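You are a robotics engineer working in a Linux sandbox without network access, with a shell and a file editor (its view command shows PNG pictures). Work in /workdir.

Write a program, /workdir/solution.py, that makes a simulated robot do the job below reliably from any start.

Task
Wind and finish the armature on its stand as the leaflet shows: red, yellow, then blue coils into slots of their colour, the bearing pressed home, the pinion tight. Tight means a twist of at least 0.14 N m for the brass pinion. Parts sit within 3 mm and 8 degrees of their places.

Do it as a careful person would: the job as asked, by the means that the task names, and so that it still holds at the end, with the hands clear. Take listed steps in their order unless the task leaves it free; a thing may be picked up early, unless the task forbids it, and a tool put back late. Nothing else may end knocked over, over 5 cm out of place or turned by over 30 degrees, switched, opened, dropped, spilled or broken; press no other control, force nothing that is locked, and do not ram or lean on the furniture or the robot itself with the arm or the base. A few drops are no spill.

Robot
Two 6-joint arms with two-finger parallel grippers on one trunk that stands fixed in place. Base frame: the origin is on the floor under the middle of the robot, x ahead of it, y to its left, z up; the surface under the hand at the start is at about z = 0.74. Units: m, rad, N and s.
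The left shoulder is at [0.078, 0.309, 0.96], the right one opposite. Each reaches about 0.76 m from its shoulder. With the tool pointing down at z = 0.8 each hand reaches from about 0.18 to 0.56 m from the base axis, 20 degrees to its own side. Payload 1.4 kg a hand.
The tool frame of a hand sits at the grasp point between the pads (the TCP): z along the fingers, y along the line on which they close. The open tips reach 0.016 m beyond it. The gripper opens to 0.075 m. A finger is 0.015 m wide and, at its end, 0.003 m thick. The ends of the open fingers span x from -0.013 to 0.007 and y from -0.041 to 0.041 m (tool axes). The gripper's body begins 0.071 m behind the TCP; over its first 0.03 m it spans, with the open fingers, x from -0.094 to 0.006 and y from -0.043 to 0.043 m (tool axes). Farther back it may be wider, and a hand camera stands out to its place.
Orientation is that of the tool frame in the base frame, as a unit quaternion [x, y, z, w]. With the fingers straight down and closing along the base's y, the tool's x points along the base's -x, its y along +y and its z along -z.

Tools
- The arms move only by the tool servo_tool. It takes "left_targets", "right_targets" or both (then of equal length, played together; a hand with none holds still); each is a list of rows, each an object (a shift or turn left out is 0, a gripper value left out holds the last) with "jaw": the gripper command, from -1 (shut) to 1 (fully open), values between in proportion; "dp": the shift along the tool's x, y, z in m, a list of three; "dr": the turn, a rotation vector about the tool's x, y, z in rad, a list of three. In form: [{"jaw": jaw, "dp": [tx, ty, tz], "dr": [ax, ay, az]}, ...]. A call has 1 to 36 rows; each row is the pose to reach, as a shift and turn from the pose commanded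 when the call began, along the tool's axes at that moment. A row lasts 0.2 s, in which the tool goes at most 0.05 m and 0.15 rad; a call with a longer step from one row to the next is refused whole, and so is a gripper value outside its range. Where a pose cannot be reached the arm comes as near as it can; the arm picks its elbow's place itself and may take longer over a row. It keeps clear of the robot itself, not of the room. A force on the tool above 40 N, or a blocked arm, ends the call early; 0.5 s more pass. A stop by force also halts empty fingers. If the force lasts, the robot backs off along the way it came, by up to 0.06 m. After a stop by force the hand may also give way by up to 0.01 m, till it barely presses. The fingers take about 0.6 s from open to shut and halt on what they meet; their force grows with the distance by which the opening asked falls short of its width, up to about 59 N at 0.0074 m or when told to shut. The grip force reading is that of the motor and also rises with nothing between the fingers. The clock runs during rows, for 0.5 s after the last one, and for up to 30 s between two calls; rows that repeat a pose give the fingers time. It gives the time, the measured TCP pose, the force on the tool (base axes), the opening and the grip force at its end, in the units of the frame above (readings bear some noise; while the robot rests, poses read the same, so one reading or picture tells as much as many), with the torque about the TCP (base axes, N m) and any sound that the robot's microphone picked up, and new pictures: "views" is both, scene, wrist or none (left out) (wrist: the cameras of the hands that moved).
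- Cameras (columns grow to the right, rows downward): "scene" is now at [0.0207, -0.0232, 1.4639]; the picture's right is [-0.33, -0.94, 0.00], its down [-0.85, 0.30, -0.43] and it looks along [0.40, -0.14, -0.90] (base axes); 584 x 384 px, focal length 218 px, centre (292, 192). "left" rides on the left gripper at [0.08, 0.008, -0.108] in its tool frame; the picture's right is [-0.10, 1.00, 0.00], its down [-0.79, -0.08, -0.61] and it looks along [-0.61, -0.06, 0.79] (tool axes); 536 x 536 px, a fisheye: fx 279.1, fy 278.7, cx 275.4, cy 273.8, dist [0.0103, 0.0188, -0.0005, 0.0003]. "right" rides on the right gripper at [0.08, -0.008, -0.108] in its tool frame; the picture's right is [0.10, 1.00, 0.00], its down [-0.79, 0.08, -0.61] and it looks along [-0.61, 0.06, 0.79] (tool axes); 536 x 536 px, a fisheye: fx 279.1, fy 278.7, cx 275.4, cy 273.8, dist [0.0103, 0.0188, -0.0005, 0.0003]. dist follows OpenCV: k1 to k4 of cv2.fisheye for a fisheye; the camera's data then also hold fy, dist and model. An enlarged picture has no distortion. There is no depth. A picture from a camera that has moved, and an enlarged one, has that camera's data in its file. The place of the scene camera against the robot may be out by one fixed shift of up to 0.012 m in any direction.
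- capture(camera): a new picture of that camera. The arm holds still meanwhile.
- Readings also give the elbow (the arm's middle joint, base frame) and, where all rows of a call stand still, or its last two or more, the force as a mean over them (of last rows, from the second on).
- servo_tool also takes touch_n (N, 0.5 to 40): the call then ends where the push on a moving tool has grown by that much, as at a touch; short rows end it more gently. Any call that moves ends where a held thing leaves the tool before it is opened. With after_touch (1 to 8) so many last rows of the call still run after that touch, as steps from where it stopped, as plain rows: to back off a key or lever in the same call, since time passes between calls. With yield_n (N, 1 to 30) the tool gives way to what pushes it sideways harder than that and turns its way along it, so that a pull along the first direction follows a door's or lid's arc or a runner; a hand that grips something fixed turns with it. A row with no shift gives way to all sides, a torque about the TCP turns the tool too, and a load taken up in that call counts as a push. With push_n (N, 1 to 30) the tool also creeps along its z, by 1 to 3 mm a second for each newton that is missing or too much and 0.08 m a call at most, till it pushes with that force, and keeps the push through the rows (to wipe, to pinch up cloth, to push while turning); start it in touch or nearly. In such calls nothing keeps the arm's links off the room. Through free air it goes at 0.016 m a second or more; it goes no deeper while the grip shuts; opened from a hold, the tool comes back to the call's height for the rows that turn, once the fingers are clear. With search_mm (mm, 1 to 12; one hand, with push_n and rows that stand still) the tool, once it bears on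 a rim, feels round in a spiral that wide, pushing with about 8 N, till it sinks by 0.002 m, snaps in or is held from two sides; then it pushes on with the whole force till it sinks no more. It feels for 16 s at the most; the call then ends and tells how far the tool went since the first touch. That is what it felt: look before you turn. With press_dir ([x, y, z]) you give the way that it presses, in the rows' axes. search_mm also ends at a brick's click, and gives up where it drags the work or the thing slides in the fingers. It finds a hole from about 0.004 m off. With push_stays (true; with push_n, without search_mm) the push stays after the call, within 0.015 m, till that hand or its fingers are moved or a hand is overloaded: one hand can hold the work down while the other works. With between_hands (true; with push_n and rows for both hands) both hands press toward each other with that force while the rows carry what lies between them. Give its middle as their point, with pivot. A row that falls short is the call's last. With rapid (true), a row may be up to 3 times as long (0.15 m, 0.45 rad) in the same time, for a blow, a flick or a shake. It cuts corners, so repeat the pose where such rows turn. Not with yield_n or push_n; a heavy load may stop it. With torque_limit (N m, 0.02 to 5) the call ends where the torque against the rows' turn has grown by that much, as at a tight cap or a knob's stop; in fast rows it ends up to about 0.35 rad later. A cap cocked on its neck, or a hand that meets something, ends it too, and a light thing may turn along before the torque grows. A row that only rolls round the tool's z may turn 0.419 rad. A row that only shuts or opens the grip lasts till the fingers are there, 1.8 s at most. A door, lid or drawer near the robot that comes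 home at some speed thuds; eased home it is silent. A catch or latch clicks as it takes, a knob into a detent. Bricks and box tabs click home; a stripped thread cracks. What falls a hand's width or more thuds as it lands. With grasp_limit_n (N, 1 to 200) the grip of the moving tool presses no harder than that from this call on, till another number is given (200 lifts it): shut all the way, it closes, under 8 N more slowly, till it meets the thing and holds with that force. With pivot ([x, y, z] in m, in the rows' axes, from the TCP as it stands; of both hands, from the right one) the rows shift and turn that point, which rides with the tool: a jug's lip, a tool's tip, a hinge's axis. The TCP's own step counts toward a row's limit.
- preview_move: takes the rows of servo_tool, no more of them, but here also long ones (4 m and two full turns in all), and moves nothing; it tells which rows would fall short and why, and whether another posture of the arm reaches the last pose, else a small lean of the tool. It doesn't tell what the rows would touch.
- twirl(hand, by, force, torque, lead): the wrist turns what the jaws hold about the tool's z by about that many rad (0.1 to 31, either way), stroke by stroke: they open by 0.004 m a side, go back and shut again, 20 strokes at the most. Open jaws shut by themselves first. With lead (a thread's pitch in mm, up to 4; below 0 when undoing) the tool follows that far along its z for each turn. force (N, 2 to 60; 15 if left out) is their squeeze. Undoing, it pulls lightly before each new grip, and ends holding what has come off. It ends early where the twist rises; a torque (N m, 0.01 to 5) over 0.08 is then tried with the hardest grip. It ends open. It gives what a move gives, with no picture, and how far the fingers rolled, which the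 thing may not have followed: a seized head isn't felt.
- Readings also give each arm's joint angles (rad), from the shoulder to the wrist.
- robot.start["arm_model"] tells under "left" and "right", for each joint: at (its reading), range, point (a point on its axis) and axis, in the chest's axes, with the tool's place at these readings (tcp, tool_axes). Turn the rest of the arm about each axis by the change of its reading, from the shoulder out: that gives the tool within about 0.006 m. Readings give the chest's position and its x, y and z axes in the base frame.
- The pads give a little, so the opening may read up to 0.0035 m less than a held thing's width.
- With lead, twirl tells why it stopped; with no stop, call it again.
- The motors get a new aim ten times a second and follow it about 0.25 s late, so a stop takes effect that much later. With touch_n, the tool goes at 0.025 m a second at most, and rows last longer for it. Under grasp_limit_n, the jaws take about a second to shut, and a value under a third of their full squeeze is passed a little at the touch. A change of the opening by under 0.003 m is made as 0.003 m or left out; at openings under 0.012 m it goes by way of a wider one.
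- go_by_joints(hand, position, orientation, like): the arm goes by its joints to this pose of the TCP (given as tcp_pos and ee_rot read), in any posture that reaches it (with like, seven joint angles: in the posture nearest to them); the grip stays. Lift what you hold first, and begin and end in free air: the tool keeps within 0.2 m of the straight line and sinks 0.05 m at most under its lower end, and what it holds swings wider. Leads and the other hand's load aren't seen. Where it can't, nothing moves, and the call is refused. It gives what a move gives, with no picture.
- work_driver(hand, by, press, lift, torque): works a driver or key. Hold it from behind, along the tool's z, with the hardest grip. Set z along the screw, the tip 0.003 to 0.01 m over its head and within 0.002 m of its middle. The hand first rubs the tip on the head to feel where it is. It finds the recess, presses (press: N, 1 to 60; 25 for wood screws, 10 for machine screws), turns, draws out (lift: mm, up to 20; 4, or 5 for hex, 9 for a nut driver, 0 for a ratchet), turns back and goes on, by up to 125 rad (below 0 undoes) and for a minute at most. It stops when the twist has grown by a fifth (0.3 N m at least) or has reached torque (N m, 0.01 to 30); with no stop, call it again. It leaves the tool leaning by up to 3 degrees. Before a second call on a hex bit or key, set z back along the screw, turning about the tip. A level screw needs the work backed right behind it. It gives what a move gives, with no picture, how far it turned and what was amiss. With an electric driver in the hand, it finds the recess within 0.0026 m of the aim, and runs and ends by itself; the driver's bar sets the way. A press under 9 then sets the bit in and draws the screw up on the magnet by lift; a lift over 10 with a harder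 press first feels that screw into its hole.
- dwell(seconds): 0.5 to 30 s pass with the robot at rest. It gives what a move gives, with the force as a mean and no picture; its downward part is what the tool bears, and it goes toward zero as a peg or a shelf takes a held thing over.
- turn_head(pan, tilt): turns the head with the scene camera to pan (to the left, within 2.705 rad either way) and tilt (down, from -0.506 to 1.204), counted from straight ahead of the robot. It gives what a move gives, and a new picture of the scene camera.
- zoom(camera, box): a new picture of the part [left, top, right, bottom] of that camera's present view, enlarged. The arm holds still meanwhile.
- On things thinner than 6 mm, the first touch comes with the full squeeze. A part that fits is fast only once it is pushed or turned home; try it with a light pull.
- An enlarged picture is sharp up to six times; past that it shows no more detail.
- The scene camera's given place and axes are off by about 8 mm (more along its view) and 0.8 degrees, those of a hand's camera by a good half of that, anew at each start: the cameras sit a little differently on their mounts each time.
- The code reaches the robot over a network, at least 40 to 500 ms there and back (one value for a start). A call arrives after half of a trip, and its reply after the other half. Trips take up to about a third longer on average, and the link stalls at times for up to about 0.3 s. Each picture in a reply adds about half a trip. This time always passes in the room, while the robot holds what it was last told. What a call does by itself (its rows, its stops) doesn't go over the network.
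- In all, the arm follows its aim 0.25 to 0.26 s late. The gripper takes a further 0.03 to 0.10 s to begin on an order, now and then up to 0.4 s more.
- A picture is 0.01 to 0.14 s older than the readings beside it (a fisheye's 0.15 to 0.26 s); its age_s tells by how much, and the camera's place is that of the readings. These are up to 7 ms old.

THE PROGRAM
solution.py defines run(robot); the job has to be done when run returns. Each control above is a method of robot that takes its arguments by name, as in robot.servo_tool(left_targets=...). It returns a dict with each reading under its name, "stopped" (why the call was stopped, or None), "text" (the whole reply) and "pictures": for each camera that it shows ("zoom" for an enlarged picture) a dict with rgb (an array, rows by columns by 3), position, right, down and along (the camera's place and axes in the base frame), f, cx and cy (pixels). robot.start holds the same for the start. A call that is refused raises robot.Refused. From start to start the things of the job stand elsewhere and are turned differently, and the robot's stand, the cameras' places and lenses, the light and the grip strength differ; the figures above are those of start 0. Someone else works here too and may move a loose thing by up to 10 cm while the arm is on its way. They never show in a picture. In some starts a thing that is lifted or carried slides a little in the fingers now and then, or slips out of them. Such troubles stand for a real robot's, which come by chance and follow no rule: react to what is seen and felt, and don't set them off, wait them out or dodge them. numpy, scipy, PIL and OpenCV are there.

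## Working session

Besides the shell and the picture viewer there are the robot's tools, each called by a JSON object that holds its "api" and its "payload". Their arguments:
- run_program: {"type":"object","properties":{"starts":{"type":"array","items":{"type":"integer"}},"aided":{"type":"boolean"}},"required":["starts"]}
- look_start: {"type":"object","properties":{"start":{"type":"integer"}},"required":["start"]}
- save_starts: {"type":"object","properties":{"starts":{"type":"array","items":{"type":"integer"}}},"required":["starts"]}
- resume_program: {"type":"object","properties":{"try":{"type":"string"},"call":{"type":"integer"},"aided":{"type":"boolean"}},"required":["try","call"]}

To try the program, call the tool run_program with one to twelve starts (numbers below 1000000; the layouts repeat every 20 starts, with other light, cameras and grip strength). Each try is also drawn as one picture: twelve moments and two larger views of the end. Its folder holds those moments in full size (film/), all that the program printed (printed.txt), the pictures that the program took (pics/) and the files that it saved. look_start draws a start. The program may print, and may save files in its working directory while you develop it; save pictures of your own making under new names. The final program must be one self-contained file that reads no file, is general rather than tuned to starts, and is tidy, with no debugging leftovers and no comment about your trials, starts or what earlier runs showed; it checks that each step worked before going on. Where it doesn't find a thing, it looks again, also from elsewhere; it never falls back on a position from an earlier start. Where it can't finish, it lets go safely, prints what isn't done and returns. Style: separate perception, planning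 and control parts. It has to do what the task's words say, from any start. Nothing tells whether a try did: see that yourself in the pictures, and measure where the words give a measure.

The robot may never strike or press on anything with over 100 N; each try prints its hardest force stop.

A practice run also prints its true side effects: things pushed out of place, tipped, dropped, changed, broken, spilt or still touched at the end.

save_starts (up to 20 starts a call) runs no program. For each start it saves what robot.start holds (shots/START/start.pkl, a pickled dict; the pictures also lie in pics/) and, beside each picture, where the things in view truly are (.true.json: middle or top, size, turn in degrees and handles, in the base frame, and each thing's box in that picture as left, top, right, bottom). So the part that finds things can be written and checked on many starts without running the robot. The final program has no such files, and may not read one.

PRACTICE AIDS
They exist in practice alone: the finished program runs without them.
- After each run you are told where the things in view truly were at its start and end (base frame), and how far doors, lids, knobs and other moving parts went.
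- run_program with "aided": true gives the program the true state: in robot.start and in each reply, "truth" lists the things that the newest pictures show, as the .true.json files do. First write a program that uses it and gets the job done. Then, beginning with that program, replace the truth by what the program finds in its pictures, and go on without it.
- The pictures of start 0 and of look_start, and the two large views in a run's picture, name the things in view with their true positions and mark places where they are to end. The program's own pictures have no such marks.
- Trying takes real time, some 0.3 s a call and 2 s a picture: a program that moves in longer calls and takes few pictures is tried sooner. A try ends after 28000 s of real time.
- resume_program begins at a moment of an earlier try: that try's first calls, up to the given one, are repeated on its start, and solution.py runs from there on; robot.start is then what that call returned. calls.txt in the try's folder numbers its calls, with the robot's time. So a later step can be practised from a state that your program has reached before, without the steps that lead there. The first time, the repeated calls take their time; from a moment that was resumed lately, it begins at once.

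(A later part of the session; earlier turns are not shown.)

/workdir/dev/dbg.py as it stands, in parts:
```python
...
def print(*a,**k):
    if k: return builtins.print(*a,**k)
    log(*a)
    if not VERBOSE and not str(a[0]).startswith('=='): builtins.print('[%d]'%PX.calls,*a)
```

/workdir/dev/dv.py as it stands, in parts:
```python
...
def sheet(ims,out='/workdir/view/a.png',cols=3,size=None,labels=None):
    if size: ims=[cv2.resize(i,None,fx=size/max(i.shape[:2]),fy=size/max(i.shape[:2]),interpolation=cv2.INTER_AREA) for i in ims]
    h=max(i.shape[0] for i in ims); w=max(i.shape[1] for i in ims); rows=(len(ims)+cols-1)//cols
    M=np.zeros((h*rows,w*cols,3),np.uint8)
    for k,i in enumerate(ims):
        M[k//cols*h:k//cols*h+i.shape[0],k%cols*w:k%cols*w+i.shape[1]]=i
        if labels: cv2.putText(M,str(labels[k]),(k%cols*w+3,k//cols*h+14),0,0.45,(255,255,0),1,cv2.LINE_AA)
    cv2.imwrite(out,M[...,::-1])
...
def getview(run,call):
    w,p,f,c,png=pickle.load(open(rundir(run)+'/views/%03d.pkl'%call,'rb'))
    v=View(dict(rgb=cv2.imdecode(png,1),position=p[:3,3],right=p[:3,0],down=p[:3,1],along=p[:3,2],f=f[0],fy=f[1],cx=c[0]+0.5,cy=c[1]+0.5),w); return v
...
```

```bash
cd /workdir && python3 - <<'E'
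import glob,re,numpy as np
rows=[]
for f in sorted(glob.glob('runs/0*/log.txt')):
    ring=None
    for l in open(f):
        m=re.search(r'--- (band|collar|fan|bearing|pinion) ',l)
        if m: ring=m.group(1)
        m=re.search(r'\[(\d+)\]\s+on shaft ([\d.]+) \[\s*([-\d.]+)\s+([-\d.]+)\s+([-\d.]+)\s*\]',l)
        if m: rows.append((f.split('/')[1],int(m.group(1)),ring,float(m.group(2)),np.hypot(float(m.group(3)),float(m.group(4))),float(m.group(5))))
print(len(rows))
for ring in ('band','collar','fan','bearing','pinion'):
    r=[x for x in rows if x[2]==ring and not x[0].startswith('068')]
    s=np.array([x[3] for x in r]); o=np.array([x[4] for x in r])
    print(ring,len(r),'share pct',np.percentile(s,[0,1,5,25,50]).round(2),'off pct',np.percentile(o,[50,90,99,100]).round(1))
    for x in r:
        if x[3]<0.45 or x[4]>1.8: print('    ',x[0],x[1],x[3],round(x[4],1),x[5])
print()
for x in rows:
    if x[0].startswith('068') and (x[3]<0.45 or x[4]>1.8): print('    ',x[0],x[1],x[2],x[3],round(x[4],1),x[5])
E
```

```text
854
band 36 share pct [0.64 0.64 0.65 0.7  0.71] off pct [0.7 1.2 1.5 1.5]
collar 92 share pct [0.07 0.09 0.11 0.4  0.47] off pct [0.3 2.8 7.4 7.4]
     056_start54 328 0.44 0.2 28.7
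     056_start54 330 0.12 2.9 38.1
     056_start54 332 0.11 3.1 57.0
     056_start64 366 0.41 0.2 28.6
     056_start64 368 0.1 1.4 39.3
     056_start64 370 0.16 7.4 62.2
     056_start66 304 0.42 0.5 28.3
     056_start66 306 0.1 2.6 51.5
     056_start66 308 0.12 3.5 59.6
     056_start66 310 0.4 0.5 28.3
     056_start68 303 0.4 0.3 28.5
     056_start68 305 0.25 5.9 34.3
     056_start68 307 0.1 2.0 57.2
     059_start73 305 0.43 0.2 28.7
     059_start73 307 0.14 1.6 52.9
     059_start73 309 0.17 7.4 55.3
     059_start73 311 0.42 0.3 28.5
     059_start81 311 0.42 0.2 28.7
     059_start81 313 0.14 1.8 39.2
     059_start81 315 0.13 2.8 58.2
     059_start81 317 0.41 0.4 28.9
     067_start10386 294 0.42 0.4 28.5
     067_start3659 332 0.43 0.2 28.5
     067_start3659 334 0.12 3.5 41.8
     067_start3659 336 0.07 1.8 57.5
     067_start5281 293 0.44 0.3 28.9
     067_start5281 295 0.17 3.7 37.5
     067_start5281 297 0.12 2.1 57.5
     067_start6442 320 0.41 0.4 28.5
     067_start6442 322 0.12 2.2 56.2
     067_start6442 324 0.11 4.6 60.2
     067_start6442 326 0.44 0.2 28.7
     067_start9125 373 0.39 0.3 28.5
     067_start9125 375 0.23 0.5 38.5
     067_start9125 377 0.09 1.3 57.9
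     067_start9125 379 0.37 0.2 28.5
fan 72 share pct [0.63 0.64 0.66 0.71 0.73] off pct [0.3 0.6 0.7 0.7]
bearing 108 share pct [0.9  0.9  0.93 0.95 0.97] off pct [0.3 0.5 0.8 0.8]
pinion 432 share pct [0.14 0.76 0.86 0.9  0.92] off pct [0.2 0.5 0.9 4.5]
     062_start50 541 0.14 2.8 51.8
     062_start50 543 0.15 3.1 52.9
     067_start4020 451 0.17 4.0 53.5
     067_start4020 453 0.14 4.5 55.9

     068_start22 114 band 0.05 1.7 9.7
     068_start22 116 band 0.03 1.8 17.3
     068_start22 167 collar 0.32 3.0 25.9
     068_start22 169 collar 0.1 1.0 41.4
     068_start22 171 collar 0.07 2.1 56.8
     068_start22 173 collar 0.32 3.0 25.9
     068_start22 194 fan 0.08 1.1 38.0
     068_start22 196 fan 0.09 2.8 35.5
     068_start22 198 fan 0.04 2.3 55.3
     068_start22 255 bearing 0.1 0.3 45.3
     068_start22 257 bearing 0.11 0.3 56.0
     068_start22 314 pinion 0.07 1.2 57.3
     068_start22 316 pinion 0.08 2.0 72.8
     068_start22 395 pinion 0.32 0.5 53.4
     068_start22 397 pinion 0.23 1.6 62.0
     068_start22 904 pinion 0.17 0.4 46.4
     068_start22 921 pinion 0.07 2.8 52.0
     068_start22 923 pinion 0.06 2.6 55.0
     068_start23 119 band 0.05 1.8 8.9
     068_start23 121 band 0.01 3.4 33.3
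     068_start23 167 collar 0.33 2.9 25.6
     068_start23 169 collar 0.12 2.3 37.8
     068_start23 171 collar 0.07 2.0 56.8
     068_start23 173 collar 0.34 2.7 25.3
     068_start23 194 fan 0.07 1.0 38.7
     068_start23 196 fan 0.07 2.1 40.9
     068_start23 198 fan 0.05 2.5 55.4
     068_start23 281 bearing 0.15 2.4 47.0
     068_start23 283 bearing 0.09 3.5 56.5
     068_start23 347 pinion 0.07 1.9 55.1
     068_start23 349 pinion 0.06 2.0 55.5
     068_start26 112 band 0.04 1.5 10.1
     068_start26 114 band 0.02 2.7 18.9
     068_start26 159 collar 0.32 3.1 25.9
     068_start26 161 collar 0.12 0.8 41.0
     068_start26 163 collar 0.06 2.2 58.5
     068_start26 165 collar 0.33 3.2 26.0
     068_start26 186 fan 0.07 0.9 38.3
     068_start26 188 fan 0.07 1.6 37.1
     068_start26 190 fan 0.04 2.5 55.2
     068_start26 246 bearing 0.17 1.3 45.9
     068_start26 248 bearing 0.11 0.5 56.2
     068_start26 321 pinion 0.2 2.8 72.6
     068_start26 323 pinion 0.15 4.4 71.5
```

```bash
cd /workdir && sed -n '/DROPPED the pinion/,$p' runs/068_start22/log.txt | head -60; for s in 21 23 24 25 26; do echo == $s; sed -n '/DROPPED the pinion/,$p' runs/068_start$s/log.txt | head -24; done; ls runs/068_start22/fits | sed -n 1,400p | grep -E '^3[1-6][0-9]' | grep jpg
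```

```text
[305] DROPPED the pinion 29.1
[305] trying again: dropped
[311]   found pinion [ 542.2 -403.4  740. ] 0.75 0.66
[314]   on shaft 0.07 [-0.9  0.8 57.3] core [-2.1  1.8  0.5] [0.2 0.2 0. ]
[316]   on shaft 0.08 [ 2.   0.1 72.8] core [-2.1  1.8  0.4] [0.2 0.2 0. ]
[320]   fallen? 0.54 [ 549.5 -411.   744.3] [-0.08  0.01  1.  ] [1.   0.   0.08]
[323]   fallen? 0.50 [ 545.2 -410.8  748.4] [-0.02  0.02  1.  ] [1.   0.   0.02]
[324]   fallen? 0.19 [ 511.  -271.2  754. ] [0.47 0.87 0.14] [-0.88  0.48 -0.  ]
[329]   fallen? 0.58 [ 549.5 -412.6  737.9] [ 0.19 -0.04  0.98] [ 0.98  0.   -0.19]
[330]   fallen? 0.20 [ 495.7 -276.7  759.3] [-0.64 -0.76  0.1 ] [ 0.77 -0.64  0.01]
[333]   fallen? 0.26 [ 723.6 -196.7  758.7] [ 0.84 -0.55 -0.01] [ 0.55  0.84 -0.  ]
[340]   fallen? 0.33 [566.9 -43.  744.5] [-0.02 -0.03 -1.  ] [ 1.   -0.   -0.02]
[345]   fallen? 0.32 [807.5  -7.4 738.6] [-0.44 -0.9   0.05] [ 0.9  -0.44 -0.  ]
[345]   fallen? 0.35 [731.7  27.6 744.7] [ 0.65  0.76 -0.04] [-0.76  0.65  0.  ]
[346]   fallen? 0.30 [803.3  -8.7 742.7] [-0.46 -0.89 -0.05] [ 0.89 -0.46  0.  ]
[346]   fallen? 0.32 [729.9  22.7 747.6] [ 0.95  0.3  -0.04] [-0.3   0.95  0.  ]
[363] --- pinion right 20 -13 27
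[366]   ring at [ 549.4 -410.9  735.4] 0.5
[368]   ring at [ 549.3 -410.9  735.1] 0.4
[369]   at ring [ 0.2 -0.6  1.1] [-0.1 -0.3 -0.1] dq [  0.5  -4.9   2.1 -10.1   6.8   7.6] F [ 2.3 -0.8 -0.2] w 45.1
[372]   in hand 0.53 [0.2 0.1 0.5] [ 0.   0.2 -0.5]
[376]   in hand 0.54 [ 0.1  0.  -0.1] [-0.  0. -0.]
[379]   in hand 0.57 [-0.  0.  0.] [0. 0. 0.]
[379]   on core [ 0.5 -0.7 71.2] tip 0.1 gap 4.6 miss [-0.1  0.9  0. ] lean [ 0.33 -0.1 ]
[388]   in hand 0.56 [-0.  0.  0.] [ 0. -0. -0.]
[388]   on core [ 0.4 -0.  71.5] tip 0.1 gap 4.9 miss [-0.1  0.3  0. ] lean [ 0.47 -0.15]
[391]   in hand 0.54 [-0.1 -0.   0.1] [0. 0. 0.]
[391]   dipped [-0.2 -0.3 64.3] gap -2.3 lean [ 0.45 -0.03]
[395]   on shaft 0.32 [ 0.5  0.1 53.4] core [-2.2  2.3  0.5] [0.  0.5 0. ]
[397]   on shaft 0.23 [-1.4  0.8 62. ] core [-2.2  2.3  0.5] [0.  0.5 0.1]
[401]   on shaft 0.75 [ 0.3 -0.1 50.6] core [-2.5  2.2  0.9] [0.1 0.3 0. ]
[401]   tip off [2.1 0.2 1.9]
[404]     twist -0.03 -89.9 w 23.5
[405]     twist 0.03 -88.2 w 23.5
[406]     twist 0.04 -86.2 w 23.5
[407]     twist 0.01 -84.0 w 23.5
[408]     twist 0.02 -82.0 w 23.5
[409]     twist 0.02 -80.0 w 23.5
[410]     twist 0.04 -78.1 w 23.5
[411]     twist 0.01 -75.9 w 23.5
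[412]     twist 0.04 -74.1 w 23.5
[413]     twist 0.06 -72.2 w 23.5
[414]     twist 0.03 -70.0 w 23.5
[415]     twist 0.03 -68.0 w 23.5
[416]     twist 0.01 -65.9 w 23.5
[417]     twist 0.00 -63.8 w 23.5
[418]     twist 0.01 -61.9 w 23.5
[419]     twist -0.01 -59.8 w 23.5
[420]     twist -0.01 -57.8 w 23.5
[421]     twist -0.01 -55.8 w 23.5
[422]     twist 0.00 -53.9 w 23.5
[423]     twist 0.05 -52.2 w 23.5
[424]     twist 0.04 -50.2 w 23.5
[425]     twist 0.01 -48.0 w 23.5
[426]     twist 0.02 -46.1 w 23.5
[427]     twist 0.02 -44.2 w 23.5
[428]     twist 0.02 -42.2 w 23.5
[429]     twist 0.01 -40.2 w 23.5
[430]     twist 0.03 -38.4 w 23.5
[431]     twist 0.02 -36.3 w 23.5
== 21
== 23
[338] DROPPED the pinion 39.8
[338] trying again: dropped
[344]   found pinion [ 606.9 -450.9  740. ] 0.79 0.78
[347]   on shaft 0.07 [-0.2  1.9 55.1] core [-0.9  1.8  1.1] [ 0.  0. -0.]
[349]   on shaft 0.06 [ 0.2  2.  55.5] core [-0.8  1.8  1.1] [-0.   0.1 -0. ]
[353]   fallen? 0.74 [ 613.6 -452.5  743. ] [0.01 0.01 1.  ] [ 1.   -0.   -0.01]
[353] --- pinion right 30 -14 27
[355]   ring at [ 612.8 -447.8  738.5] 0.2
[357]   ring at [ 612.8 -447.3  738.8] 0.2
[358]   at ring [-0.4  0.7 -1. ] [-0.1  0.2  0.2] dq [ 2.4 -4.8 -0.1 -1.2  7.9  4.3] F [-0.5 -0.3 -0.1] w 44.9
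[361]   in hand 0.84 [ 0.1 -0.1  0.1] [-0.1  0.   0. ]
[365]   in hand 0.88 [-0. -0.  0.] [ 0.  0. -0.]
[368]   in hand 0.87 [ 0.  0. -0.] [-0. -0. -0.]
[368]   on core [ 0.3 -1.2 69.2] tip 0.6 gap 2.6 miss [-0.1  1.4  0. ] lean [ 0.12 -0.4 ]
[371]   in hand 0.88 [-0.  0.  0.] [0. 0. 0.]
[371]   on core [ 0.7  0.7 69.7] tip 0.5 gap 3.1 miss [-0.4 -0.5 -0. ] lean [ 0.12 -0.37]
[381]   in hand 0.88 [-0.  0.  0.] [ 0.  0. -0.]
[381]   on core [-0.6 -1.2 69. ] tip 0.8 gap 2.4 miss [0.9 1.4 0. ] lean [ 0.15 -0.41]
[391]   in hand 0.88 [ 0.  0. -0.] [ 0.   0.  -0.1]
[391]   on core [ 0.7 -1.2 69.5] tip 0.4 gap 2.9 miss [-0.5  1.4  0. ] lean [ 0.15 -0.41]
[397]   in hand 0.88 [ 0.  0. -0.] [-0.   0.  -0.1]
[397]   on core [-0.2  0.9 69.5] tip 0.5 gap 2.9 miss [ 0.4 -0.7 -0. ] lean [ 0.12 -0.36]
[401]   in hand 0.87 [-0. -0.  0.] [ 0.  0. -0.]
[401]   on core [ 0.2  0.2 69.6] tip 0.5 gap 3.0 miss [ 0. -0. -0.] lean [ 0.12 -0.34]
== 24
== 25
== 26
[312] DROPPED the pinion 46.0
[312] trying again: dropped
[318]   found pinion [ 420.4 -381.3  740. ] 0.57 0.36
[321]   on shaft 0.20 [-0.6  2.7 72.6] core [ 1.1  0.3 -0. ] [ 0.1  0.2 -0.1]
[323]   on shaft 0.15 [ 1.5  4.1 71.5] core [ 1.   0.2 -0.1] [ 0.1  0.2 -0.1]
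[326]   fallen? 0.77 [ 419.1 -379.3  747.9] [-0.98  0.19 -0.  ] [-0.19 -0.98 -0.  ]
[326] --- right pinion right grasp -44 end 8 8 -6.0
[328]   fallen at [ 416.7 -380.4  751.4] [-0.98  0.2   0.01] [-0.2  -0.98 -0.  ]
[330]   fallen at [ 416.  -379.8  751.3] [-0.98  0.2   0.02] [-0.2  -0.98 -0.  ]
[331]   at fallen [-2.6  1.4 -2.3] [ 0.3  0.4 -0.1] dq [ 2.1  3.7  0.5 -5.4  5.7  8.5] F [-0.6 -1.   0.6] w 40.4
[333]   gripped [0.3 0.5 2.7] [ 0.  -0.5 -0. ] dq [ 0.4  4.  -4.3 -2.7  4.1  4.9] F [-0.7 -0.3  1.5] w 23.8
[339]   laid [-1.2  1.7 -1.8] [0.6 0.6 0. ] dq [ 1.1  7.3 -3.  -3.6  1.6  5.7] F [-1.5 -5.2  1.5] w 23.8
[344]   fallen? 0.71 [350.5  43.8 746.2] [ 0.01 -0.    1.  ] [ 1.   -0.   -0.01]
[344] --- pinion right 20 51 28
[346]   ring at [350.6  40.7 740.5] 0.3
[348]   ring at [350.2  40.9 740.9] 0.3
[349]   at ring [-0.4  0.5  0.4] [-0.1  0.1  0.2] dq [ 2.6 -1.7 -4.8  2.3  4.9  4. ] F [-0.7 -1.9 -0.2] w 43.4
[352]   in hand 0.91 [ 0.   0.  -0.1] [ 0.3  0.  -0.4]
[356]   in hand 0.91 [ 0. -0.  0.] [-0. -0. -0.]
[359]   in hand 0.91 [ 0.  0. -0.] [-0. -0. -0.]
[359]   on core [-1.1 -0.4 69.6] tip 0.3 gap 3.0 miss [ 1.4  0.6 -0. ] lean [ 0.27 -0.06]
[362]   in hand 0.92 [-0. -0.  0.] [ 0.  0. -0.]
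[362]   on core [ 0.3  0.5 69.9] tip 0.1 gap 3.3 miss [-0.  -0.4  0. ] lean [0.3  0.01]
[365]   in hand 0.90 [ 0.3  0.1 -0. ] [ 0.5 -1.2 -0. ]
314_armature.jpg
314_on.jpg
316_armature.jpg
316_on.jpg
366_pinion.jpg
368_pinion.jpg
```

```bash
cd /workdir && cat src/30_shapes.py | sed -n 120,237p; cat dev/dv.py
```

```text
def bar_section(middle, wide, half_wide, half_thick, rounding, thick=Y):
    angles = (np.arange(16) + 0.5) * np.pi / 8
    u = np.sign(np.cos(angles)) * (half_wide - rounding) + rounding * np.cos(angles)
    v = np.sign(np.sin(angles)) * (half_thick - rounding) + rounding * np.sin(angles)
    return np.asarray(middle, float) + np.outer(u, wide) + np.outer(v, thick)


def coil_shape(name, low, eye):
    """Origin between the legs' ends, the head bowed toward y; the legs show from low upward."""
    outline = Outline(eye)
    head, edge = COIL_HEIGHTS[name] - 3.38, EDGE_OF[COIL_COLOURS[name]]
    for side in (-1, 1):
        wide, leg = radial((90 - 75 * side) * DEG), side * LEG * X
        bars = [bar_section(leg + height * Z, wide, 2.99, 1.78, 0.9, np.cross(Z, wide))
                for height in (max(low, 3.9), head - 7.05)]
        for angle, bow in ((30, 0), (60, 0.26), (90, 1.64)):
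            out = side * np.cos(angle * DEG) * X + np.sin(angle * DEG) * Z
            bars.append(bar_section((side * (LEG - 7.05), bow, head - 7.05) + 7.05 * out, out, 2.99, 1.78, 0.9))
        bars.append(bar_section((side * 10.9, 2.96, head), Z, 2.99, 1.78, 0.9))
        if not low:
            bars.insert(0, bar_section(leg + 0.3 * Z, wide, 1.5, 0.7, 0.5, np.cross(Z, wide)))
            outline.line(leg - 0.4 * Z - 0.9 * wide, leg - 0.4 * Z + 0.9 * wide, Z, copper_edge, 0.3)
        outline.sweep(bars, copper_edge)
    sleeve = [bar_section((10.07 * t, 4.4 - t * t, head), Z, 3.38, 1.94, 0) for t in np.linspace(-1, 1, 5)]
    outline.sweep(sleeve, edge, 1.2)
    for side, corners in ((-1, sleeve[0][::4]), (1, sleeve[-1][::4])):
        sight = unit(outline.eye - corners.mean(0))
        for start, end in zip(corners, np.roll(corners, -1, 0)):
            if unit((start + end) / 2 - corners.mean(0)) @ sight > 0.3 and abs(sight[0]) < 0.6:
                outline.line(0.85 * start + 0.15 * end, 0.15 * start + 0.85 * end, -side * X, edge, 1.0)
    return outline


RACK_PLACES = 42.0 * (np.arange(6) - 2.5)
RACK_FLOOR, RACK_TOP = 6.0, 22.05


def rack_shape(empty, eye):
    """Origin on the bench under its middle, long along y; the holes of the empty places show."""
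    outline = Outline(eye)
    outline.silhouette(np.vstack([rectangle(35.9, 125.7, z) for z in (0, RACK_TOP)]), EDGE_OF[is_wood], 260)
    for place, y in enumerate(RACK_PLACES):
        for x in (-LEG, LEG):
            corners = rectangle(4.5, 3.31, RACK_TOP) + (x, y, 0)
            if place in empty:
                outline.loop(corners, HOLE_IN[is_wood], 0.7, 0.08)
            else:
                outline.line(corners[0], corners[3], -X, HOLE_IN[is_wood], 1.2)
                outline.line(corners[1], corners[2], X, HOLE_IN[is_wood], 1.2)
    return outline


def tube(radius, height, cut=0.3):
    return rings((radius - cut, 0), (radius, cut), (radius, height - cut), (radius - cut, height))


def band_shape(eye):
    """Origin, as for all the rings, in the middle of its underside."""
    outline = Outline(eye)
    outline.silhouette(tube(29.65, 11.2), EDGE_OF[is_cream], 100)
    outline.circle(27.04, 11.2, EDGE_OF[is_cream], (1, 0), side=1)
    outline.circle(29.31, 10.99, LIGHTER, side=1)
    outline.circle(27.04, 10.99, LIGHTER, (1, 0), side=-1)
    return outline


def collar_shape(eye):
    outline = Outline(eye)
    outline.silhouette(tube(10.59, 7.67), EDGE_OF[is_teal])
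    outline.circle(10.55, 7.51, LIGHTER, side=1)
    outline.circle(5.82, 7.46, DARKER)
    return outline


def fan_shape(eye):
    outline = Outline(eye)
    outline.circle(26.84, 0, EDGE_OF[is_green], (-1, 1), side=1, count=160)
    outline.flanks(26.84, 0, 6.19, EDGE_OF[is_green], 1)
    outline.circle(10.05, 9.44, LIGHTER, count=40)
    outline.circle(5.91, 9.24, DARKER, count=40)
    return outline


def bearing_shape(eye):
    outline = Outline(eye)
    outline.circle(9.21, 8.25, MUCH_DARKER, side=1)
    outline.circle(8.78, 6.76, MUCH_DARKER, side=-1)
    outline.circle(6.1, 7.58, MUCH_DARKER, (1, 0), side=-1, count=40)
    outline.circle(6.39, 6.79, MUCH_DARKER, (1, 0), side=1, count=40)
    outline.circle(4.35, 7.61, DARKER, count=30)
    outline.silhouette(tube(10.99, 8.27, 0.55), any_edge, 50)
    return outline


def pinion_shape(eye):
    outline, top = Outline(eye), 17.56 * Z
    outline.circle(4.36, top[2], any_edge, count=40)
    for out in radial(np.arange(14) * np.pi / 7):
        across, nearness = np.cross(Z, out), out @ unit(outline.eye * (1, 1, 0))
        edge = EDGE_OF[is_brass] if nearness < -0.3 else any_edge
        for side in (-1, 1):
            root, end = 10.77 * out + 1.53 * side * across, 12.76 * out + 0.87 * side * across
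            outline.line(root + top, end + top, -side * across, edge, 0.8)
        tip = np.array([13.06 * out - 0.53 * across, 13.06 * out + 0.53 * across])
        outline.line(*(tip + top), -out, edge, 0.5)
        if nearness > 0.6:
            outline.line(*(tip + 4.41 * Z), Z, EDGE_OF[is_brass], 0.5)
    return outline


def on_shaft(shape, eye):
    """A ring's shape, less what the shaft through it hides."""
    outline = shape(eye)
    if shape is not pinion_shape:
        outline.hide(4.4, 0, 40)
    return outline


# dev helpers: loads src modules into one namespace
import glob,pickle,json,os,sys
for _f in sorted(glob.glob('/workdir/src/*.py')): exec(compile(open(_f).read(),_f,'exec'))
np.set_printoptions(precision=3,suppress=True,linewidth=200)
def loadpic(path):
    if path.endswith('.pkl'): return pickle.load(open(path,'rb'))
    d=json.load(open(path[:-4]+'.json')); d={k:(np.array(v) if isinstance(v,list) else v) for k,v in d.items()}
    d['rgb']=cv2.imread(path)[...,::-1].copy(); return d
def overlay(view,items,scale=2,gain=1.3,crop=None):
    im=np.clip(view.rgb*gain,0,255).astype(np.uint8)
    im=cv2.resize(im,None,fx=scale,fy=scale,interpolation=cv2.INTER_CUBIC)
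    allp=[]
    for shape,frame in items:
        p=Probes(view,shape,frame); p.scan(5); m=p.misses(frame) if len(p.points) else []
        for uv,mm in zip(p.pixels,m):
            c=(0,255,0) if abs(mm)<1.2 else (255,160,0) if abs(mm)<6 else (255,0,255)
            cv2.circle(im,tuple(np.rint(((uv+0.5)*scale-0.5)*8).astype(int)),int(8*1.2),c,-1,cv2.LINE_AA,3)
        allp.append(p.pixels)
    if crop and sum(map(len,allp)):
        a=np.vstack(allp)*scale; lo=np.maximum(a.min(0)-crop,0).astype(int); hi=(a.max(0)+crop).astype(int)
        im=im[lo[1]:hi[1],lo[0]:hi[0]]
    return im
def sheet(ims,out='/workdir/view/a.png',cols=3,size=None,labels=None):
    if size: ims=[cv2.resize(i,None,fx=size/max(i.shape[:2]),fy=size/max(i.shape[:2]),interpolation=cv2.INTER_AREA) for i in ims]
    h=max(i.shape[0] for i in ims); w=max(i.shape[1] for i in ims); rows=(len(ims)+cols-1)//cols
    M=np.zeros((h*rows,w*cols,3),np.uint8)
    for k,i in enumerate(ims):
        M[k//cols*h:k//cols*h+i.shape[0],k%cols*w:k%cols*w+i.shape[1]]=i
        if labels: cv2.putText(M,str(labels[k]),(k%cols*w+3,k//cols*h+14),0,0.45,(255,255,0),1,cv2.LINE_AA)
    cv2.imwrite(out,M[...,::-1])
def loadview(path):
    rgb,p,f,c=pickle.load(open(path,'rb')); v=View.__new__(View); v.rgb=rgb.astype(np.float32); v.pose=p; v.focal=f; v.centre=c; v.dist=None; v.size=np.array(v.rgb.shape[1::-1]); return v
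class _U(pickle.Unpickler):
    def persistent_load(s,k): return globals().get(k)
    def find_class(s,m,n):
        return globals()[n] if n in globals() and not m.startswith(('numpy','functools')) else super().find_class(m,n)
def loadck(path): return _U(open(path,'rb')).load()
def rundir(run): return glob.glob('/workdir/runs/%s*'%run)[0]
def getview(run,call):
    w,p,f,c,png=pickle.load(open(rundir(run)+'/views/%03d.pkl'%call,'rb'))
    v=View(dict(rgb=cv2.imdecode(png,1),position=p[:3,3],right=p[:3,0],down=p[:3,1],along=p[:3,2],f=f[0],fy=f[1],cx=c[0]+0.5,cy=c[1]+0.5),w); return v
def getfit(run,call,name): return loadck(rundir(run)+'/fits/%03d_%s.pkl'%(call,name))[2:]
def show(d): return '%s %s'%(np.round(d[:3]*1e3,2),np.round(np.degrees(d[3:]),2))
```

```bash
cd /workdir && ls runs/068_start22/views | tr '\n' ' ' | cut -c1-900; cat > dev/t45.py <<'E'
exec(open('/workdir/dev/dv.py').read())
ims=[];lab=[]
for run,calls in (('068_start22',(320,323,329,366,368,372,395,401)),('068_start23',(353,355,357,361)),('068_start26',(344,346,348,352))):
    for c in calls:
        try: v=getview(run,c)
        except Exception as e: print(run,c,e); continue
        ims.append(np.clip(v.rgb*1.2,0,255).astype(np.uint8)); lab.append(f'{run} {c}')
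sheet(ims,size=330,cols=4,labels=lab)
E
python3 dev/t45.py
```

```text
004.pkl 005.pkl 006.pkl 007.pkl 008.pkl 009.pkl 010.pkl 011.pkl 012.pkl 013.pkl 014.pkl 015.pkl 016.pkl 017.pkl 018.pkl 020.pkl 021.pkl 023.pkl 026.pkl 027.pkl 029.pkl 031.pkl 033.pkl 042.pkl 043.pkl 044.pkl 045.pkl 046.pkl 047.pkl 048.pkl 049.pkl 052.pkl 054.pkl 059.pkl 060.pkl 062.pkl 063.pkl 065.pkl 066.pkl 068.pkl 069.pkl 070.pkl 071.pkl 073.pkl 074.pkl 077.pkl 081.pkl 086.pkl 087.pkl 088.pkl 089.pkl 090.pkl 091.pkl 092.pkl 094.pkl 096.pkl 1006.pkl 1007.pkl 1018.pkl 1019.pkl 1027.pkl 1028.pkl 1043.pkl 1044.pkl 105.pkl 1052.pkl 1053.pkl 106.pkl 1061.pkl 1062.pkl 107.pkl 1070.pkl 1071.pkl 108.pkl 109.pkl 110.pkl 111.pkl 113.pkl 114.pkl 115.pkl 116.pkl 1168.pkl 1169.pkl 1187.pkl 1188.pkl 119.pkl 121.pkl 125.pkl 128.pkl 129.pkl 131.pkl 132.pkl 136.pkl 137.pkl 139.pkl 140.pkl 143.pkl 144.pkl 148.pkl 150.pkl 159.pkl 160.pkl 161.pkl 162.pkl 163.pkl 164.pkl 166.pkl 167.pkl 168.pkl 169.pkl 17
```

View /workdir/view/a.png

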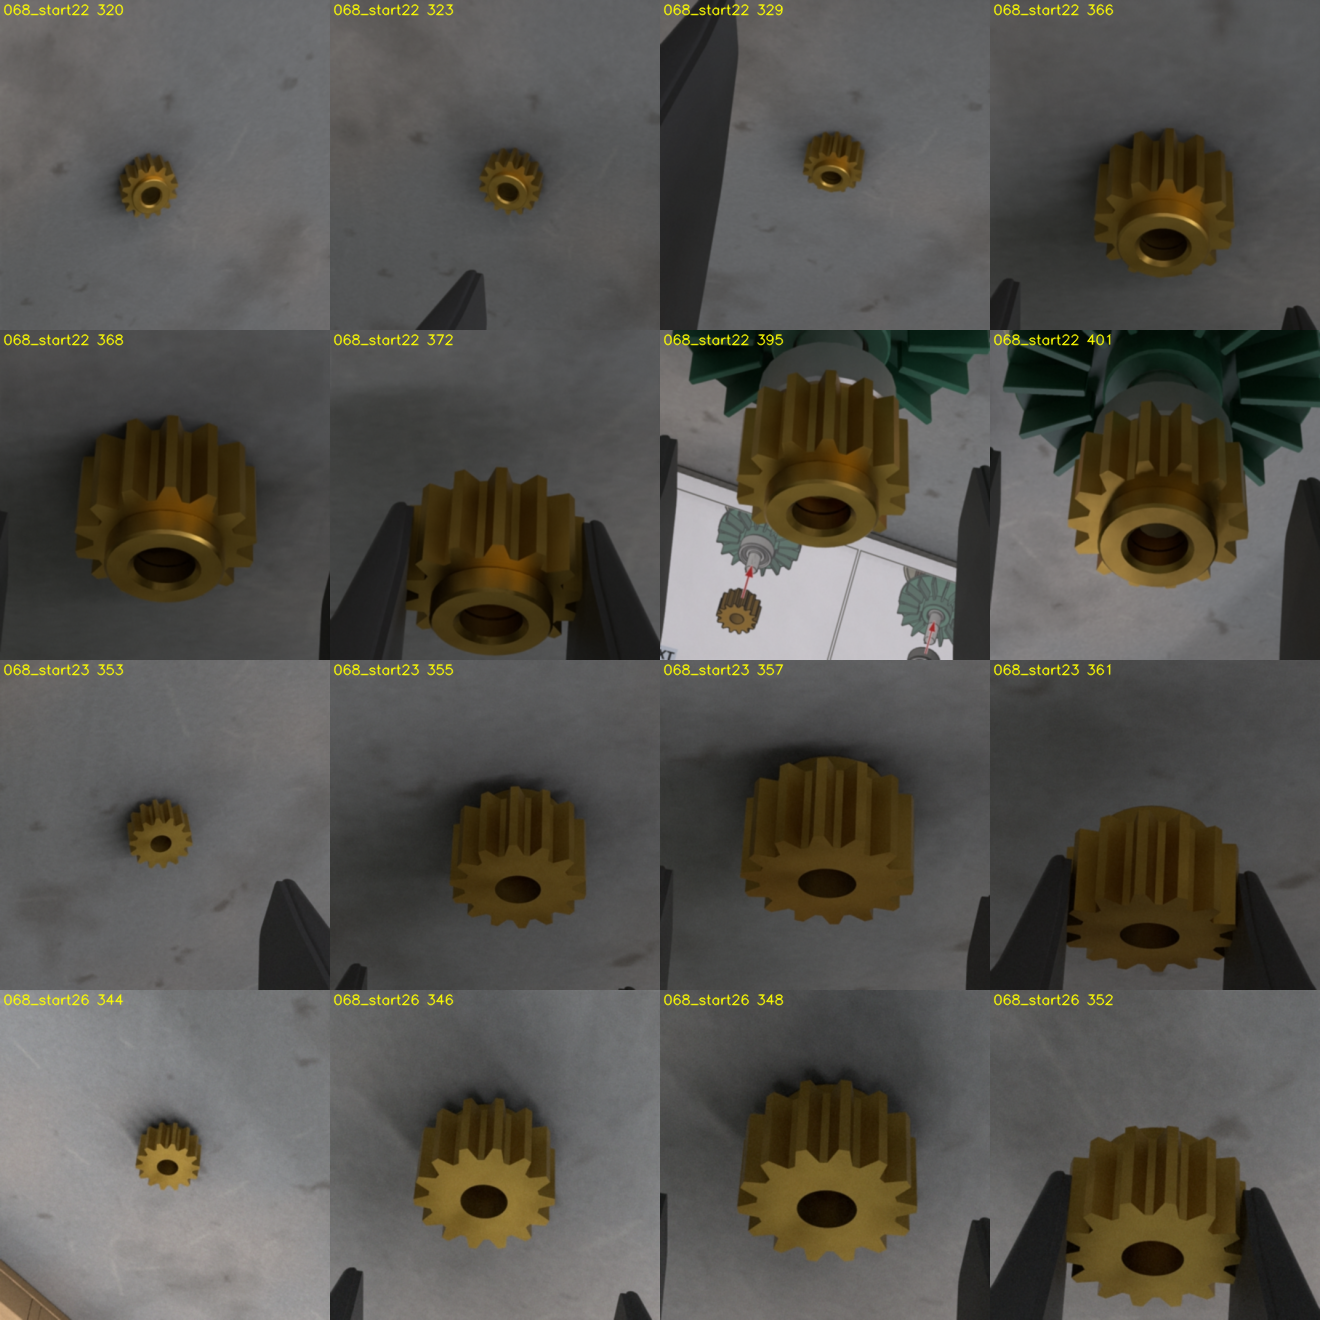

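```bash
cd /workdir && sed -n 1,305p src/20_fit.py
```

```text
# ======================================================================================
# Perception: pictures, and fitting the outline of a known shape to them
# ======================================================================================

class View:
    """A white-balanced picture with its camera."""

    def __init__(self, picture, white=np.ones(3)):
        self.rgb = cv2.GaussianBlur(picture["rgb"].astype(np.float32), (0, 0), 0.7)
        self.rgb *= (white.mean() / white).astype(np.float32)
        axes = np.column_stack([picture["right"], picture["down"], picture["along"]])
        self.pose = pose(picture["position"], Rotation.from_matrix(axes).as_matrix())
        self.focal = np.array([picture["f"], picture.get("fy", picture["f"])])
        self.centre = np.array([picture["cx"], picture["cy"]]) - 0.5
        self.dist = picture["dist"] if picture.get("model") == "fisheye" else None
        self.size = np.array(self.rgb.shape[1::-1])

    @cached_property
    def hsv(self):
        return to_hsv(self.rgb)

    @property
    def eye(self):
        return self.pose[:3, 3]

    def project(self, points):
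        local = (np.asarray(points) - self.eye) @ self.pose[:3, :3]
        if self.dist is None:
            return self.centre + self.focal * local[..., :2] / np.maximum(local[..., 2:], 1e-4)
        off_axis = np.linalg.norm(local[..., :2], axis=-1, keepdims=True) + 1e-12
        angle = np.arctan2(off_axis, local[..., 2:])
        bent = angle * np.polyval(np.r_[self.dist[::-1], 1.0], angle ** 2)
        return self.centre + self.focal * bent * local[..., :2] / off_axis

    def ray(self, pixels):
        flat = (np.asarray(pixels, float) - self.centre) / self.focal
        if self.dist is not None:
            bent = np.linalg.norm(flat, axis=-1, keepdims=True) + 1e-12
            angle = bent
            for _ in range(8):
                angle = bent / np.polyval(np.r_[self.dist[::-1], 1.0], angle ** 2)
            flat = flat / bent * np.tan(np.minimum(angle, 1.5))
        return unit(np.concatenate([flat, np.ones_like(flat[..., :1])], -1)) @ self.pose[:3, :3].T

    def on_level(self, pixels, height):
        """Where the rays of these pixels meet the level plane at this height."""
        rays = self.ray(pixels)
        return self.eye + rays * (height - self.eye[2]) / np.minimum(rays[..., 2:], -1e-3)

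    def shows(self, pixels, border=4):
        return np.all((pixels > border) & (pixels < self.size - 1 - border), axis=-1)

    def pixels_per_metre(self, point):
        side = unit(np.cross(point - self.eye, self.pose[:3, 1])) * MM
        return norm(self.project(point + side) - self.project(point)) / MM

    def sample(self, pixels):
        grid = pixels.astype(np.float32)
        return cv2.remap(self.rgb, grid[..., 0], grid[..., 1], cv2.INTER_LINEAR, borderMode=cv2.BORDER_REPLICATE)

    def colours_at(self, pixels):
        index = np.clip(np.rint(pixels).astype(int), 0, self.size - 1)
        return self.hsv[index[..., 1], index[..., 0]]


def to_hsv(rgb):
    return cv2.cvtColor(np.ascontiguousarray(rgb, np.float32), cv2.COLOR_RGB2HSV)


def colour(hue, spread, least, most=1.0, darkest=14.0):
    """A test on HSV values for a range of hue and saturation."""
    def test(hsv):
        return ((np.abs(wrap(hsv[..., 0] - hue, 360.0)) <= spread) & (hsv[..., 1] >= least)
                & (hsv[..., 1] <= most) & (hsv[..., 2] >= darkest))
    return test


def border_of(inside):
    """An edge test: this colour on the inner side and another on the outer."""
    return lambda a, b: inside(a) & ~inside(b)


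def between(outside, ratio):
    """An edge test: this colour on the outer side, and the inner side darker by this ratio."""
    return lambda a, b: outside(b) & (a[..., 2] < ratio * b[..., 2])


def brighter(ratio, inside=None):
    """An edge test: the inner side is brighter by this ratio (darker, for a ratio under 1)."""
    def test(a, b):
        step = a[..., 2] > ratio * b[..., 2] if ratio > 1 else a[..., 2] < ratio * b[..., 2]
        return step if inside is None else step & inside(a)
    return test


class Outline:
    """Points on the visible edges of a shape, in its own frame, as seen from an eye.

    Each point has the edge's direction, a direction into the inner side and a colour test.
    Sizes are given in millimetres.
    """

    def __init__(self, eye):
        self.eye = eye / MM
        self.tests, self.rows = [], []

    def add(self, points, along, inward, test):
        if test not in self.tests:
            self.tests.append(test)
        kind = np.full((len(points), 1), self.tests.index(test))
        self.rows.append(np.hstack([points, np.broadcast_to(along, points.shape),
                                    np.broadcast_to(inward, points.shape), kind]))

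    def line(self, start, end, inward, test, gap=1.5):
        start, end = np.asarray(start, float), np.asarray(end, float)
        count = max(1, int(round(norm(end - start) / gap)))
        share = (np.arange(count)[:, None] + 0.5) / count
        self.add(start + share * (end - start), unit(end - start), inward, test)

    def loop(self, corners, test, gap=1.5, trim=0.1):
        """A flat convex face; the edges stop short of its corners."""
        corners = np.asarray(corners, float)
        for start, end in zip(corners, np.roll(corners, -1, 0)):
            cut = trim * (end - start)
            self.line(start + cut, end - cut, unit(corners.mean(0) - (start + end) / 2), test, gap)

    def silhouette(self, corners, test, count=60):
        """The rim of the convex body that these corners span."""
        middle = corners.mean(0)
        ahead = unit(middle - self.eye)
        side = unit(np.cross(ahead, Z + 0.01 * X))
        seen = (corners - self.eye) @ np.column_stack([side, np.cross(ahead, side), ahead])
        flat = (seen[:, :2] / seen[:, 2:] * 1e3).astype(np.float32)
        order = cv2.convexHull(flat, returnPoints=False).ravel()
        order = np.roll(order, -order.argmin())
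        order = np.r_[order, order[0]]
        run = np.r_[0, np.cumsum(np.linalg.norm(np.diff(flat[order].astype(float), axis=0), axis=1))]
        spots = np.interp((np.arange(count) + 0.5) / count * run[-1], run, np.arange(len(order)))
        starts, ends = corners[order[spots.astype(int)]], corners[order[spots.astype(int) + 1]]
        points = starts + (spots % 1)[:, None] * (ends - starts)
        self.add(points, unit(ends - starts), unit(middle - points), test)

    def sweep(self, sections, test, gap=1.5):
        """The two rims of a bar that runs through these cross-sections."""
        for first, second in zip(sections, sections[1:]):
            way = second.mean(0) - first.mean(0)
            across = np.cross(way, first.mean(0) - self.eye)
            if norm(across) > 0.3 * norm(way) * norm(first.mean(0) - self.eye):
                for side in (unit(across), -unit(across)):
                    outmost = ((first + second) @ side).argmax()
                    self.line(first[outmost], second[outmost], -side, test, gap)

    def circle(self, radius, height, test, inward=(-1, 0), side=0, count=60):
        """A level circle; inward is (outward, upward); side 1 or -1 keeps its near or far part."""
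        out = radial((np.arange(count) + 0.5) * 2 * np.pi / count)
        if side:
            out = out[side * (out @ self.eye - radius) > 0.1 * norm(self.eye[:2])]
        self.add(out * radius + height * Z, np.cross(Z, out), inward[0] * out + inward[1] * Z, test)

    def flanks(self, radius, low, high, test, gap=1.5):
        """The two straight sides of an upright cylinder."""
        distance = norm(self.eye[:2])
        if distance > 1.5 * radius:
            for sign in (-1, 1):
                out = radial(np.arctan2(self.eye[1], self.eye[0]) + sign * np.arccos(radius / distance))
                self.line(out * radius + low * Z, out * radius + high * Z, -out, test, gap)

    def hide(self, radius, low, high):
        """Drops the points so far that lie behind this upright cylinder."""
        rows = np.vstack(self.rows)
        start, way = rows[:, :3], self.eye - rows[:, :3]
        square = (way[:, :2] ** 2).sum(1) + 1e-9
        nearest = -(start[:, :2] * way[:, :2]).sum(1) / square
        half = np.sqrt(np.maximum(nearest ** 2 - ((start[:, :2] ** 2).sum(1) - radius ** 2) / square, 0))
        levels = (np.array([[low], [high]]) - start[:, 2]) / (way[:, 2] + 1e-9)
        enter = np.maximum(np.maximum(nearest - half, levels.min(0)), 0)
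        leave = np.minimum(np.minimum(nearest + half, levels.max(0)), 1)
        self.rows = [rows[leave <= enter]]


class Probes:
    """The outline of a shape laid over a view: short scan lines across its edges."""

    SIDE = 3

    def __init__(self, view, shape, frame):
        outline = shape(apply(inverse(frame), view.eye))
        rows = np.vstack(outline.rows)
        points = rows[:, :3] * MM
        pixels, along, inward = (view.project(apply(frame, points + 0.1 * MM * way))
                                 for way in (0, rows[:, 3:6], rows[:, 6:9]))
        along = along - pixels
        step = 0.1 * MM * view.pixels_per_metre(frame[:3, 3])
        normals = unit(along[:, ::-1] * (1, -1))
        facing = ((inward - pixels) * normals).sum(1)
        keep = view.shows(pixels) & (np.linalg.norm(along, axis=1) > 0.15 * step) & (np.abs(facing) > 0.08 * step)
        self.view, self.tests, self.kinds = view, outline.tests, rows[keep, 9]
        self.points, self.pixels = points[keep], pixels[keep]
        self.normals = (-np.sign(facing)[:, None] * normals)[keep]

    def passes(self, inner, outer):
        passed = np.zeros(inner.shape[:-1], bool)
        for kind, test in enumerate(self.tests):
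            rows = self.kinds == kind
            passed[rows] = test(inner[rows], outer[rows])
        return passed

    def best_shift(self, reach, stride):
        """The shift in the picture, within reach, at which most colour tests pass, and their share."""
        steps = np.arange(-(reach // stride), reach // stride + 1) * stride
        shifts = np.stack(np.meshgrid(steps, steps), -1).reshape(-1, 2)
        if not len(self.points):
            return np.zeros(2), 0.0
        spots, side = self.pixels[:, None] + shifts, max(stride, 2.0) * self.normals[:, None]
        score = self.passes(self.view.colours_at(spots - side), self.view.colours_at(spots + side)).mean(0)
        score = cv2.GaussianBlur(score.reshape(len(steps), -1), (0, 0), 0.6).ravel()
        return shifts[score.argmax()], score.max()

    def scan(self, reach):
        """Finds along each scan line the colour steps that pass its test, as offsets in pixels."""
        self.offsets = np.full((len(self.points), 1), 1e3)
        if not len(self.points):
            return
        steps = np.arange(-reach - self.SIDE, reach + self.SIDE + 1)
        lines = self.pixels[:, None] + steps[:, None] * self.normals[:, None]
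        across = self.normals[:, None, ::-1] * (1, -1)
        profile = sum(self.view.sample(lines + k * across) for k in (-1.2, 0, 1.2)) / 3
        slope = np.pad(profile[:, 2:] - profile[:, :-2], ((0, 0), (1, 1), (0, 0)))
        slope = np.linalg.norm(slope - 0.6 * slope.mean(-1, keepdims=True), axis=-1)
        before, here, after = (slope[:, self.SIDE + k:len(steps) - self.SIDE + k] for k in (-1, 0, 1))
        hsv = to_hsv(profile)
        found = (here >= before) & (here > after) & (here > 1.5)
        found &= here > 0.6 * maximum_filter1d(slope, 7, axis=1)[:, self.SIDE:-self.SIDE]
        found &= self.passes(hsv[:, :-2 * self.SIDE], hsv[:, 2 * self.SIDE:]) & self.view.shows(lines[:, self.SIDE:-self.SIDE])
        peak = 0.5 * (before - after) / np.minimum(before - 2 * here + after, -1e-6)
        self.offsets = np.where(found, steps[self.SIDE:-self.SIDE] + peak, 1e3)

    def offsets_at(self, frame):
        return ((self.view.project(apply(frame, self.points)) - self.pixels) * self.normals).sum(1)

    def misses(self, frame):
        """How far each point lies from the nearest step on its scan line."""
        gaps = self.offsets - self.offsets_at(frame)[:, None]
        return gaps[np.arange(len(gaps)), np.abs(gaps).argmin(1)]


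Fit = namedtuple("Fit", "pose share")


def spread(shift, lean, turn):
    """How far a pose may be from its guess: in millimetres, and degrees of lean and of turn."""
    return np.r_[np.broadcast_to(shift, 3) * MM, lean * DEG, lean * DEG, turn * DEG]


def slide_onto(view, shape, guess, reach):
    """The guess moved across the view, by up to reach, to where its outline matches best."""
    scale = view.pixels_per_metre(guess[:3, 3])
    pixels = max(reach * scale, 4.0)
    shift, score = Probes(view, shape, guess).best_shift(pixels, float(np.clip(pixels / 16, 1.5, 5)))
    ray = view.ray(view.project(guess[:3, 3]) + shift)
    return pose(view.eye + ray * norm(guess[:3, 3] - view.eye), guess[:3, :3]), score


def fit_shape(views, shape, guess, leeway, reach=2 * MM, start=None):
    """The pose at which the shape's outline lies on the edges in the views, and the share of it that does.

    The leeway holds it to the guess along the shape's own axes; reach is how far edges are sought.
    """
    frame = guess if start is None else start
    to_own = np.kron(np.eye(2), guess[:3, :3].T) / leeway[:, None]
    for share_of_reach in (1.0, 0.5, 0.25, 0.0):
        probes = [Probes(view, shape, frame) for view in views]
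        widths = [max(2.5, share_of_reach * reach * view.pixels_per_metre(frame[:3, 3])) for view in views]
        for probe, width in zip(probes, widths):
            probe.scan(int(width) + 2)
        slopes = [np.column_stack([(probe.offsets_at(nudged(frame, 1e-5 * e)) - probe.offsets_at(frame)) / 1e-5
                                   for e in np.eye(6)]) for probe in probes]
        for narrowing in (1.2, 1.0, 0.8, 0.7, 0.6):
            normal, pull = to_own.T @ to_own, to_own.T @ to_own @ difference(guess, frame)
            for probe, slope, width in zip(probes, slopes, widths):
                misses = probe.misses(frame)
                weights = np.maximum(1 - (misses / (narrowing * width)) ** 2, 0) ** 2 / max(1.0, 0.4 * width) ** 2
                normal += slope.T @ (weights[:, None] * slope)
                pull += slope.T @ (weights * misses)
            frame = nudged(frame, np.linalg.solve(normal, pull))
    shares = [np.mean(np.abs(probe.misses(frame)) < 1.2) if len(probe.points) > 10 else 0.0 for probe in probes]
    return Fit(frame, float(np.mean(shares)))


def locate(view, shape, guess, leeway, reach):
    """Finds a shape within reach of where it is guessed to be."""
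    start, _ = slide_onto(view, shape, guess, reach)
    return fit_shape([view], shape, guess, leeway, min(reach / 2, 3 * MM), start)


def locate_landmark(view, shape, guess, reach):
    """Finds a shape with a camera whose own place is in doubt, also in depth and in turn."""
    sight, leeway = unit(guess[:3, 3] - view.eye), spread(25, 6, 6)
    starts = [slide_onto(view, shape, shifted(guess, depth * sight) @ upright(ORIGIN, turn * DEG), reach)
              for depth in np.linspace(-0.03, 0.03, 7) for turn in (-4, 0, 4)]
    starts.sort(key=lambda match: -match[1])
    rough = [fit_shape([view], shape, guess, leeway, 6 * MM, start).pose for start, _ in starts[:4]]
    return max((fit_shape([view], shape, guess, leeway, 2 * MM, start) for start in rough), key=lambda fit: fit.share)
```

```bash
cd /workdir && grep -l "fallen?" runs/*/log.txt | while read f; do grep -B0 "fallen?" $f | head -0; if grep -q "right pinion\|pinion" $f; then echo $f $(grep -c "fallen?" $f); fi; done; grep "fallen?" runs/062_start50/log.txt runs/067_start4020/log.txt; sed -n '/904\]/,$p' runs/068_start22/log.txt | grep -v twist | head -30
```

```text
runs/061_start50/log.txt 6
runs/062_start50/log.txt 3
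runs/063_start1/log.txt 8
runs/063_start2/log.txt 8
runs/063_start3/log.txt 10
runs/063_start5/log.txt 5
runs/063_start6/log.txt 12
runs/063_start7/log.txt 6
runs/064_start10/log.txt 6
runs/064_start3/log.txt 4
runs/064_start6/log.txt 4
runs/064_start7/log.txt 9
runs/064_start8/log.txt 52
runs/064_start9/log.txt 6
runs/067_start4020/log.txt 1
runs/068_start22/log.txt 14
runs/068_start23/log.txt 1
runs/068_start26/log.txt 2
runs/062_start50/log.txt:[504]   fallen? 0.54 [ 439.5 -423.9  747.5] [-0.6   0.79  0.1 ] [-0.8  -0.61 -0.01]
runs/062_start50/log.txt:[522]   fallen? 0.75 [355.6  41.3 745.5] [ 0.   -0.01  1.  ] [ 1.  0. -0.]
runs/062_start50/log.txt:[546]   fallen? 0.70 [372.4  46.1 748. ] [ 0.   -0.01  1.  ] [ 1.  0. -0.]
runs/067_start4020/log.txt:[456]   fallen? 0.77 [ 395.9 -433.2  742.7] [0.02 0.   1.  ] [ 1.    0.   -0.02]
[904]   on shaft 0.17 [-0.2  0.3 46.4] core [-2.3  2.1  0.7] [-0.3 -0.1  0. ]
[904] trying again: the pinion is not seen on the shaft
[921]   on shaft 0.07 [-1.5 -2.4 52. ] core [-1.6  0.2  0.4] [ 0.   0.2 -0.1]
[923]   on shaft 0.06 [ 0.2  2.6 55. ] core [-1.7  0.2  0.3] [ 0.1  0.2 -0.1]
[932]   fallen? 0.21 [ 502.1 -275.5  744.8] [-0.68 -0.73 -0.07] [ 0.73 -0.68  0.  ]
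[937]   fallen? 0.26 [ 727.6 -197.   755. ] [0.9  0.4  0.15] [-0.41  0.91  0.01]
[938]   fallen? 0.66 [ 519.3 -126.3  745.3] [ 0.02 -0.    1.  ] [ 1.    0.   -0.02]
[938] --- pinion right 15 5 27
[941]   ring at [ 519.3 -124.7  740. ] 0.2
[943]   ring at [ 520.8 -124.4  740.4] 0.1
[947]   at ring [-6.1 -1.5  1.5] [-0.1  0.4 -0. ] dq [  7.5 -19.   28.2 -22.7   6.2  13.3] F [-3.  -1.6 -0.9] w 43.7
[950]   in hand 0.92 [0.1 0.2 0.2] [ 0.1  0.2 -0.1]
[954]   in hand 0.89 [-0.  -0.   0.1] [-0. -0.  0.]
[957]   in hand 0.93 [-0. -0.  0.] [ 0.  0. -0.]
[957]   on core [-0.6 -1.9 70.7] tip 0.1 gap 4.1 miss [ 1.   2.1 -0. ] lean [ 0.36 -0.07]
[960]   in hand 0.88 [ 0. -0. -0.] [-0.  0. -0.]
[960]   on core [-4.9 -1.5 71.4] tip 1.1 gap 4.8 miss [ 5.3  1.7 -0. ] lean [0.39 0.  ]
[963]   in hand 0.91 [ 0.  0. -0.] [-0. -0.  0.]
[963]   on core [ 7.3  3.  75.3] tip 1.4 gap 8.7 miss [-6.6 -2.6  0. ] lean [0.41 0.03]
[966]   in hand 0.90 [-0.1 -0.   0.1] [0. 0. 0.]
[966]   on core [-7.8 -4.5 71.2] tip 1.7 gap 4.6 miss [ 8.2  4.6 -0.1] lean [0.46 0.09]
[969]   in hand 0.91 [ 0.  0. -0.] [ 0. -0. -0.]
[969]   on core [ 3.6  1.3 69.2] tip 0.2 gap 2.6 miss [-3.4 -1.1  0. ] lean [0.55 0.02]
[976]   in hand 0.91 [-0. -0.  0.] [-0. -0. -0.]
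[976]   on core [-0.4 -0.2 72.4] tip 1.0 gap 5.8 miss [ 0.8  0.4 -0. ] lean [0.56 0.05]
[980]   in hand 0.89 [ 0. -0.  0.] [-0. -0. -0.]
[980]   on core [-4.  -2.  73.2] tip 1.7 gap 6.6 miss [ 4.5  2.2 -0. ] lean [0.58 0.02]
[983]   in hand 0.91 [ 0.  0. -0.] [-0. -0.  0.]
[983]   on core [ 0.   1.  70.3] tip 0.1 gap 3.7 miss [ 0.2 -0.8 -0. ] lean [0.57 0.05]
[986]   in hand 0.89 [-0.  0.  0.] [-0.  0.  0.]
```

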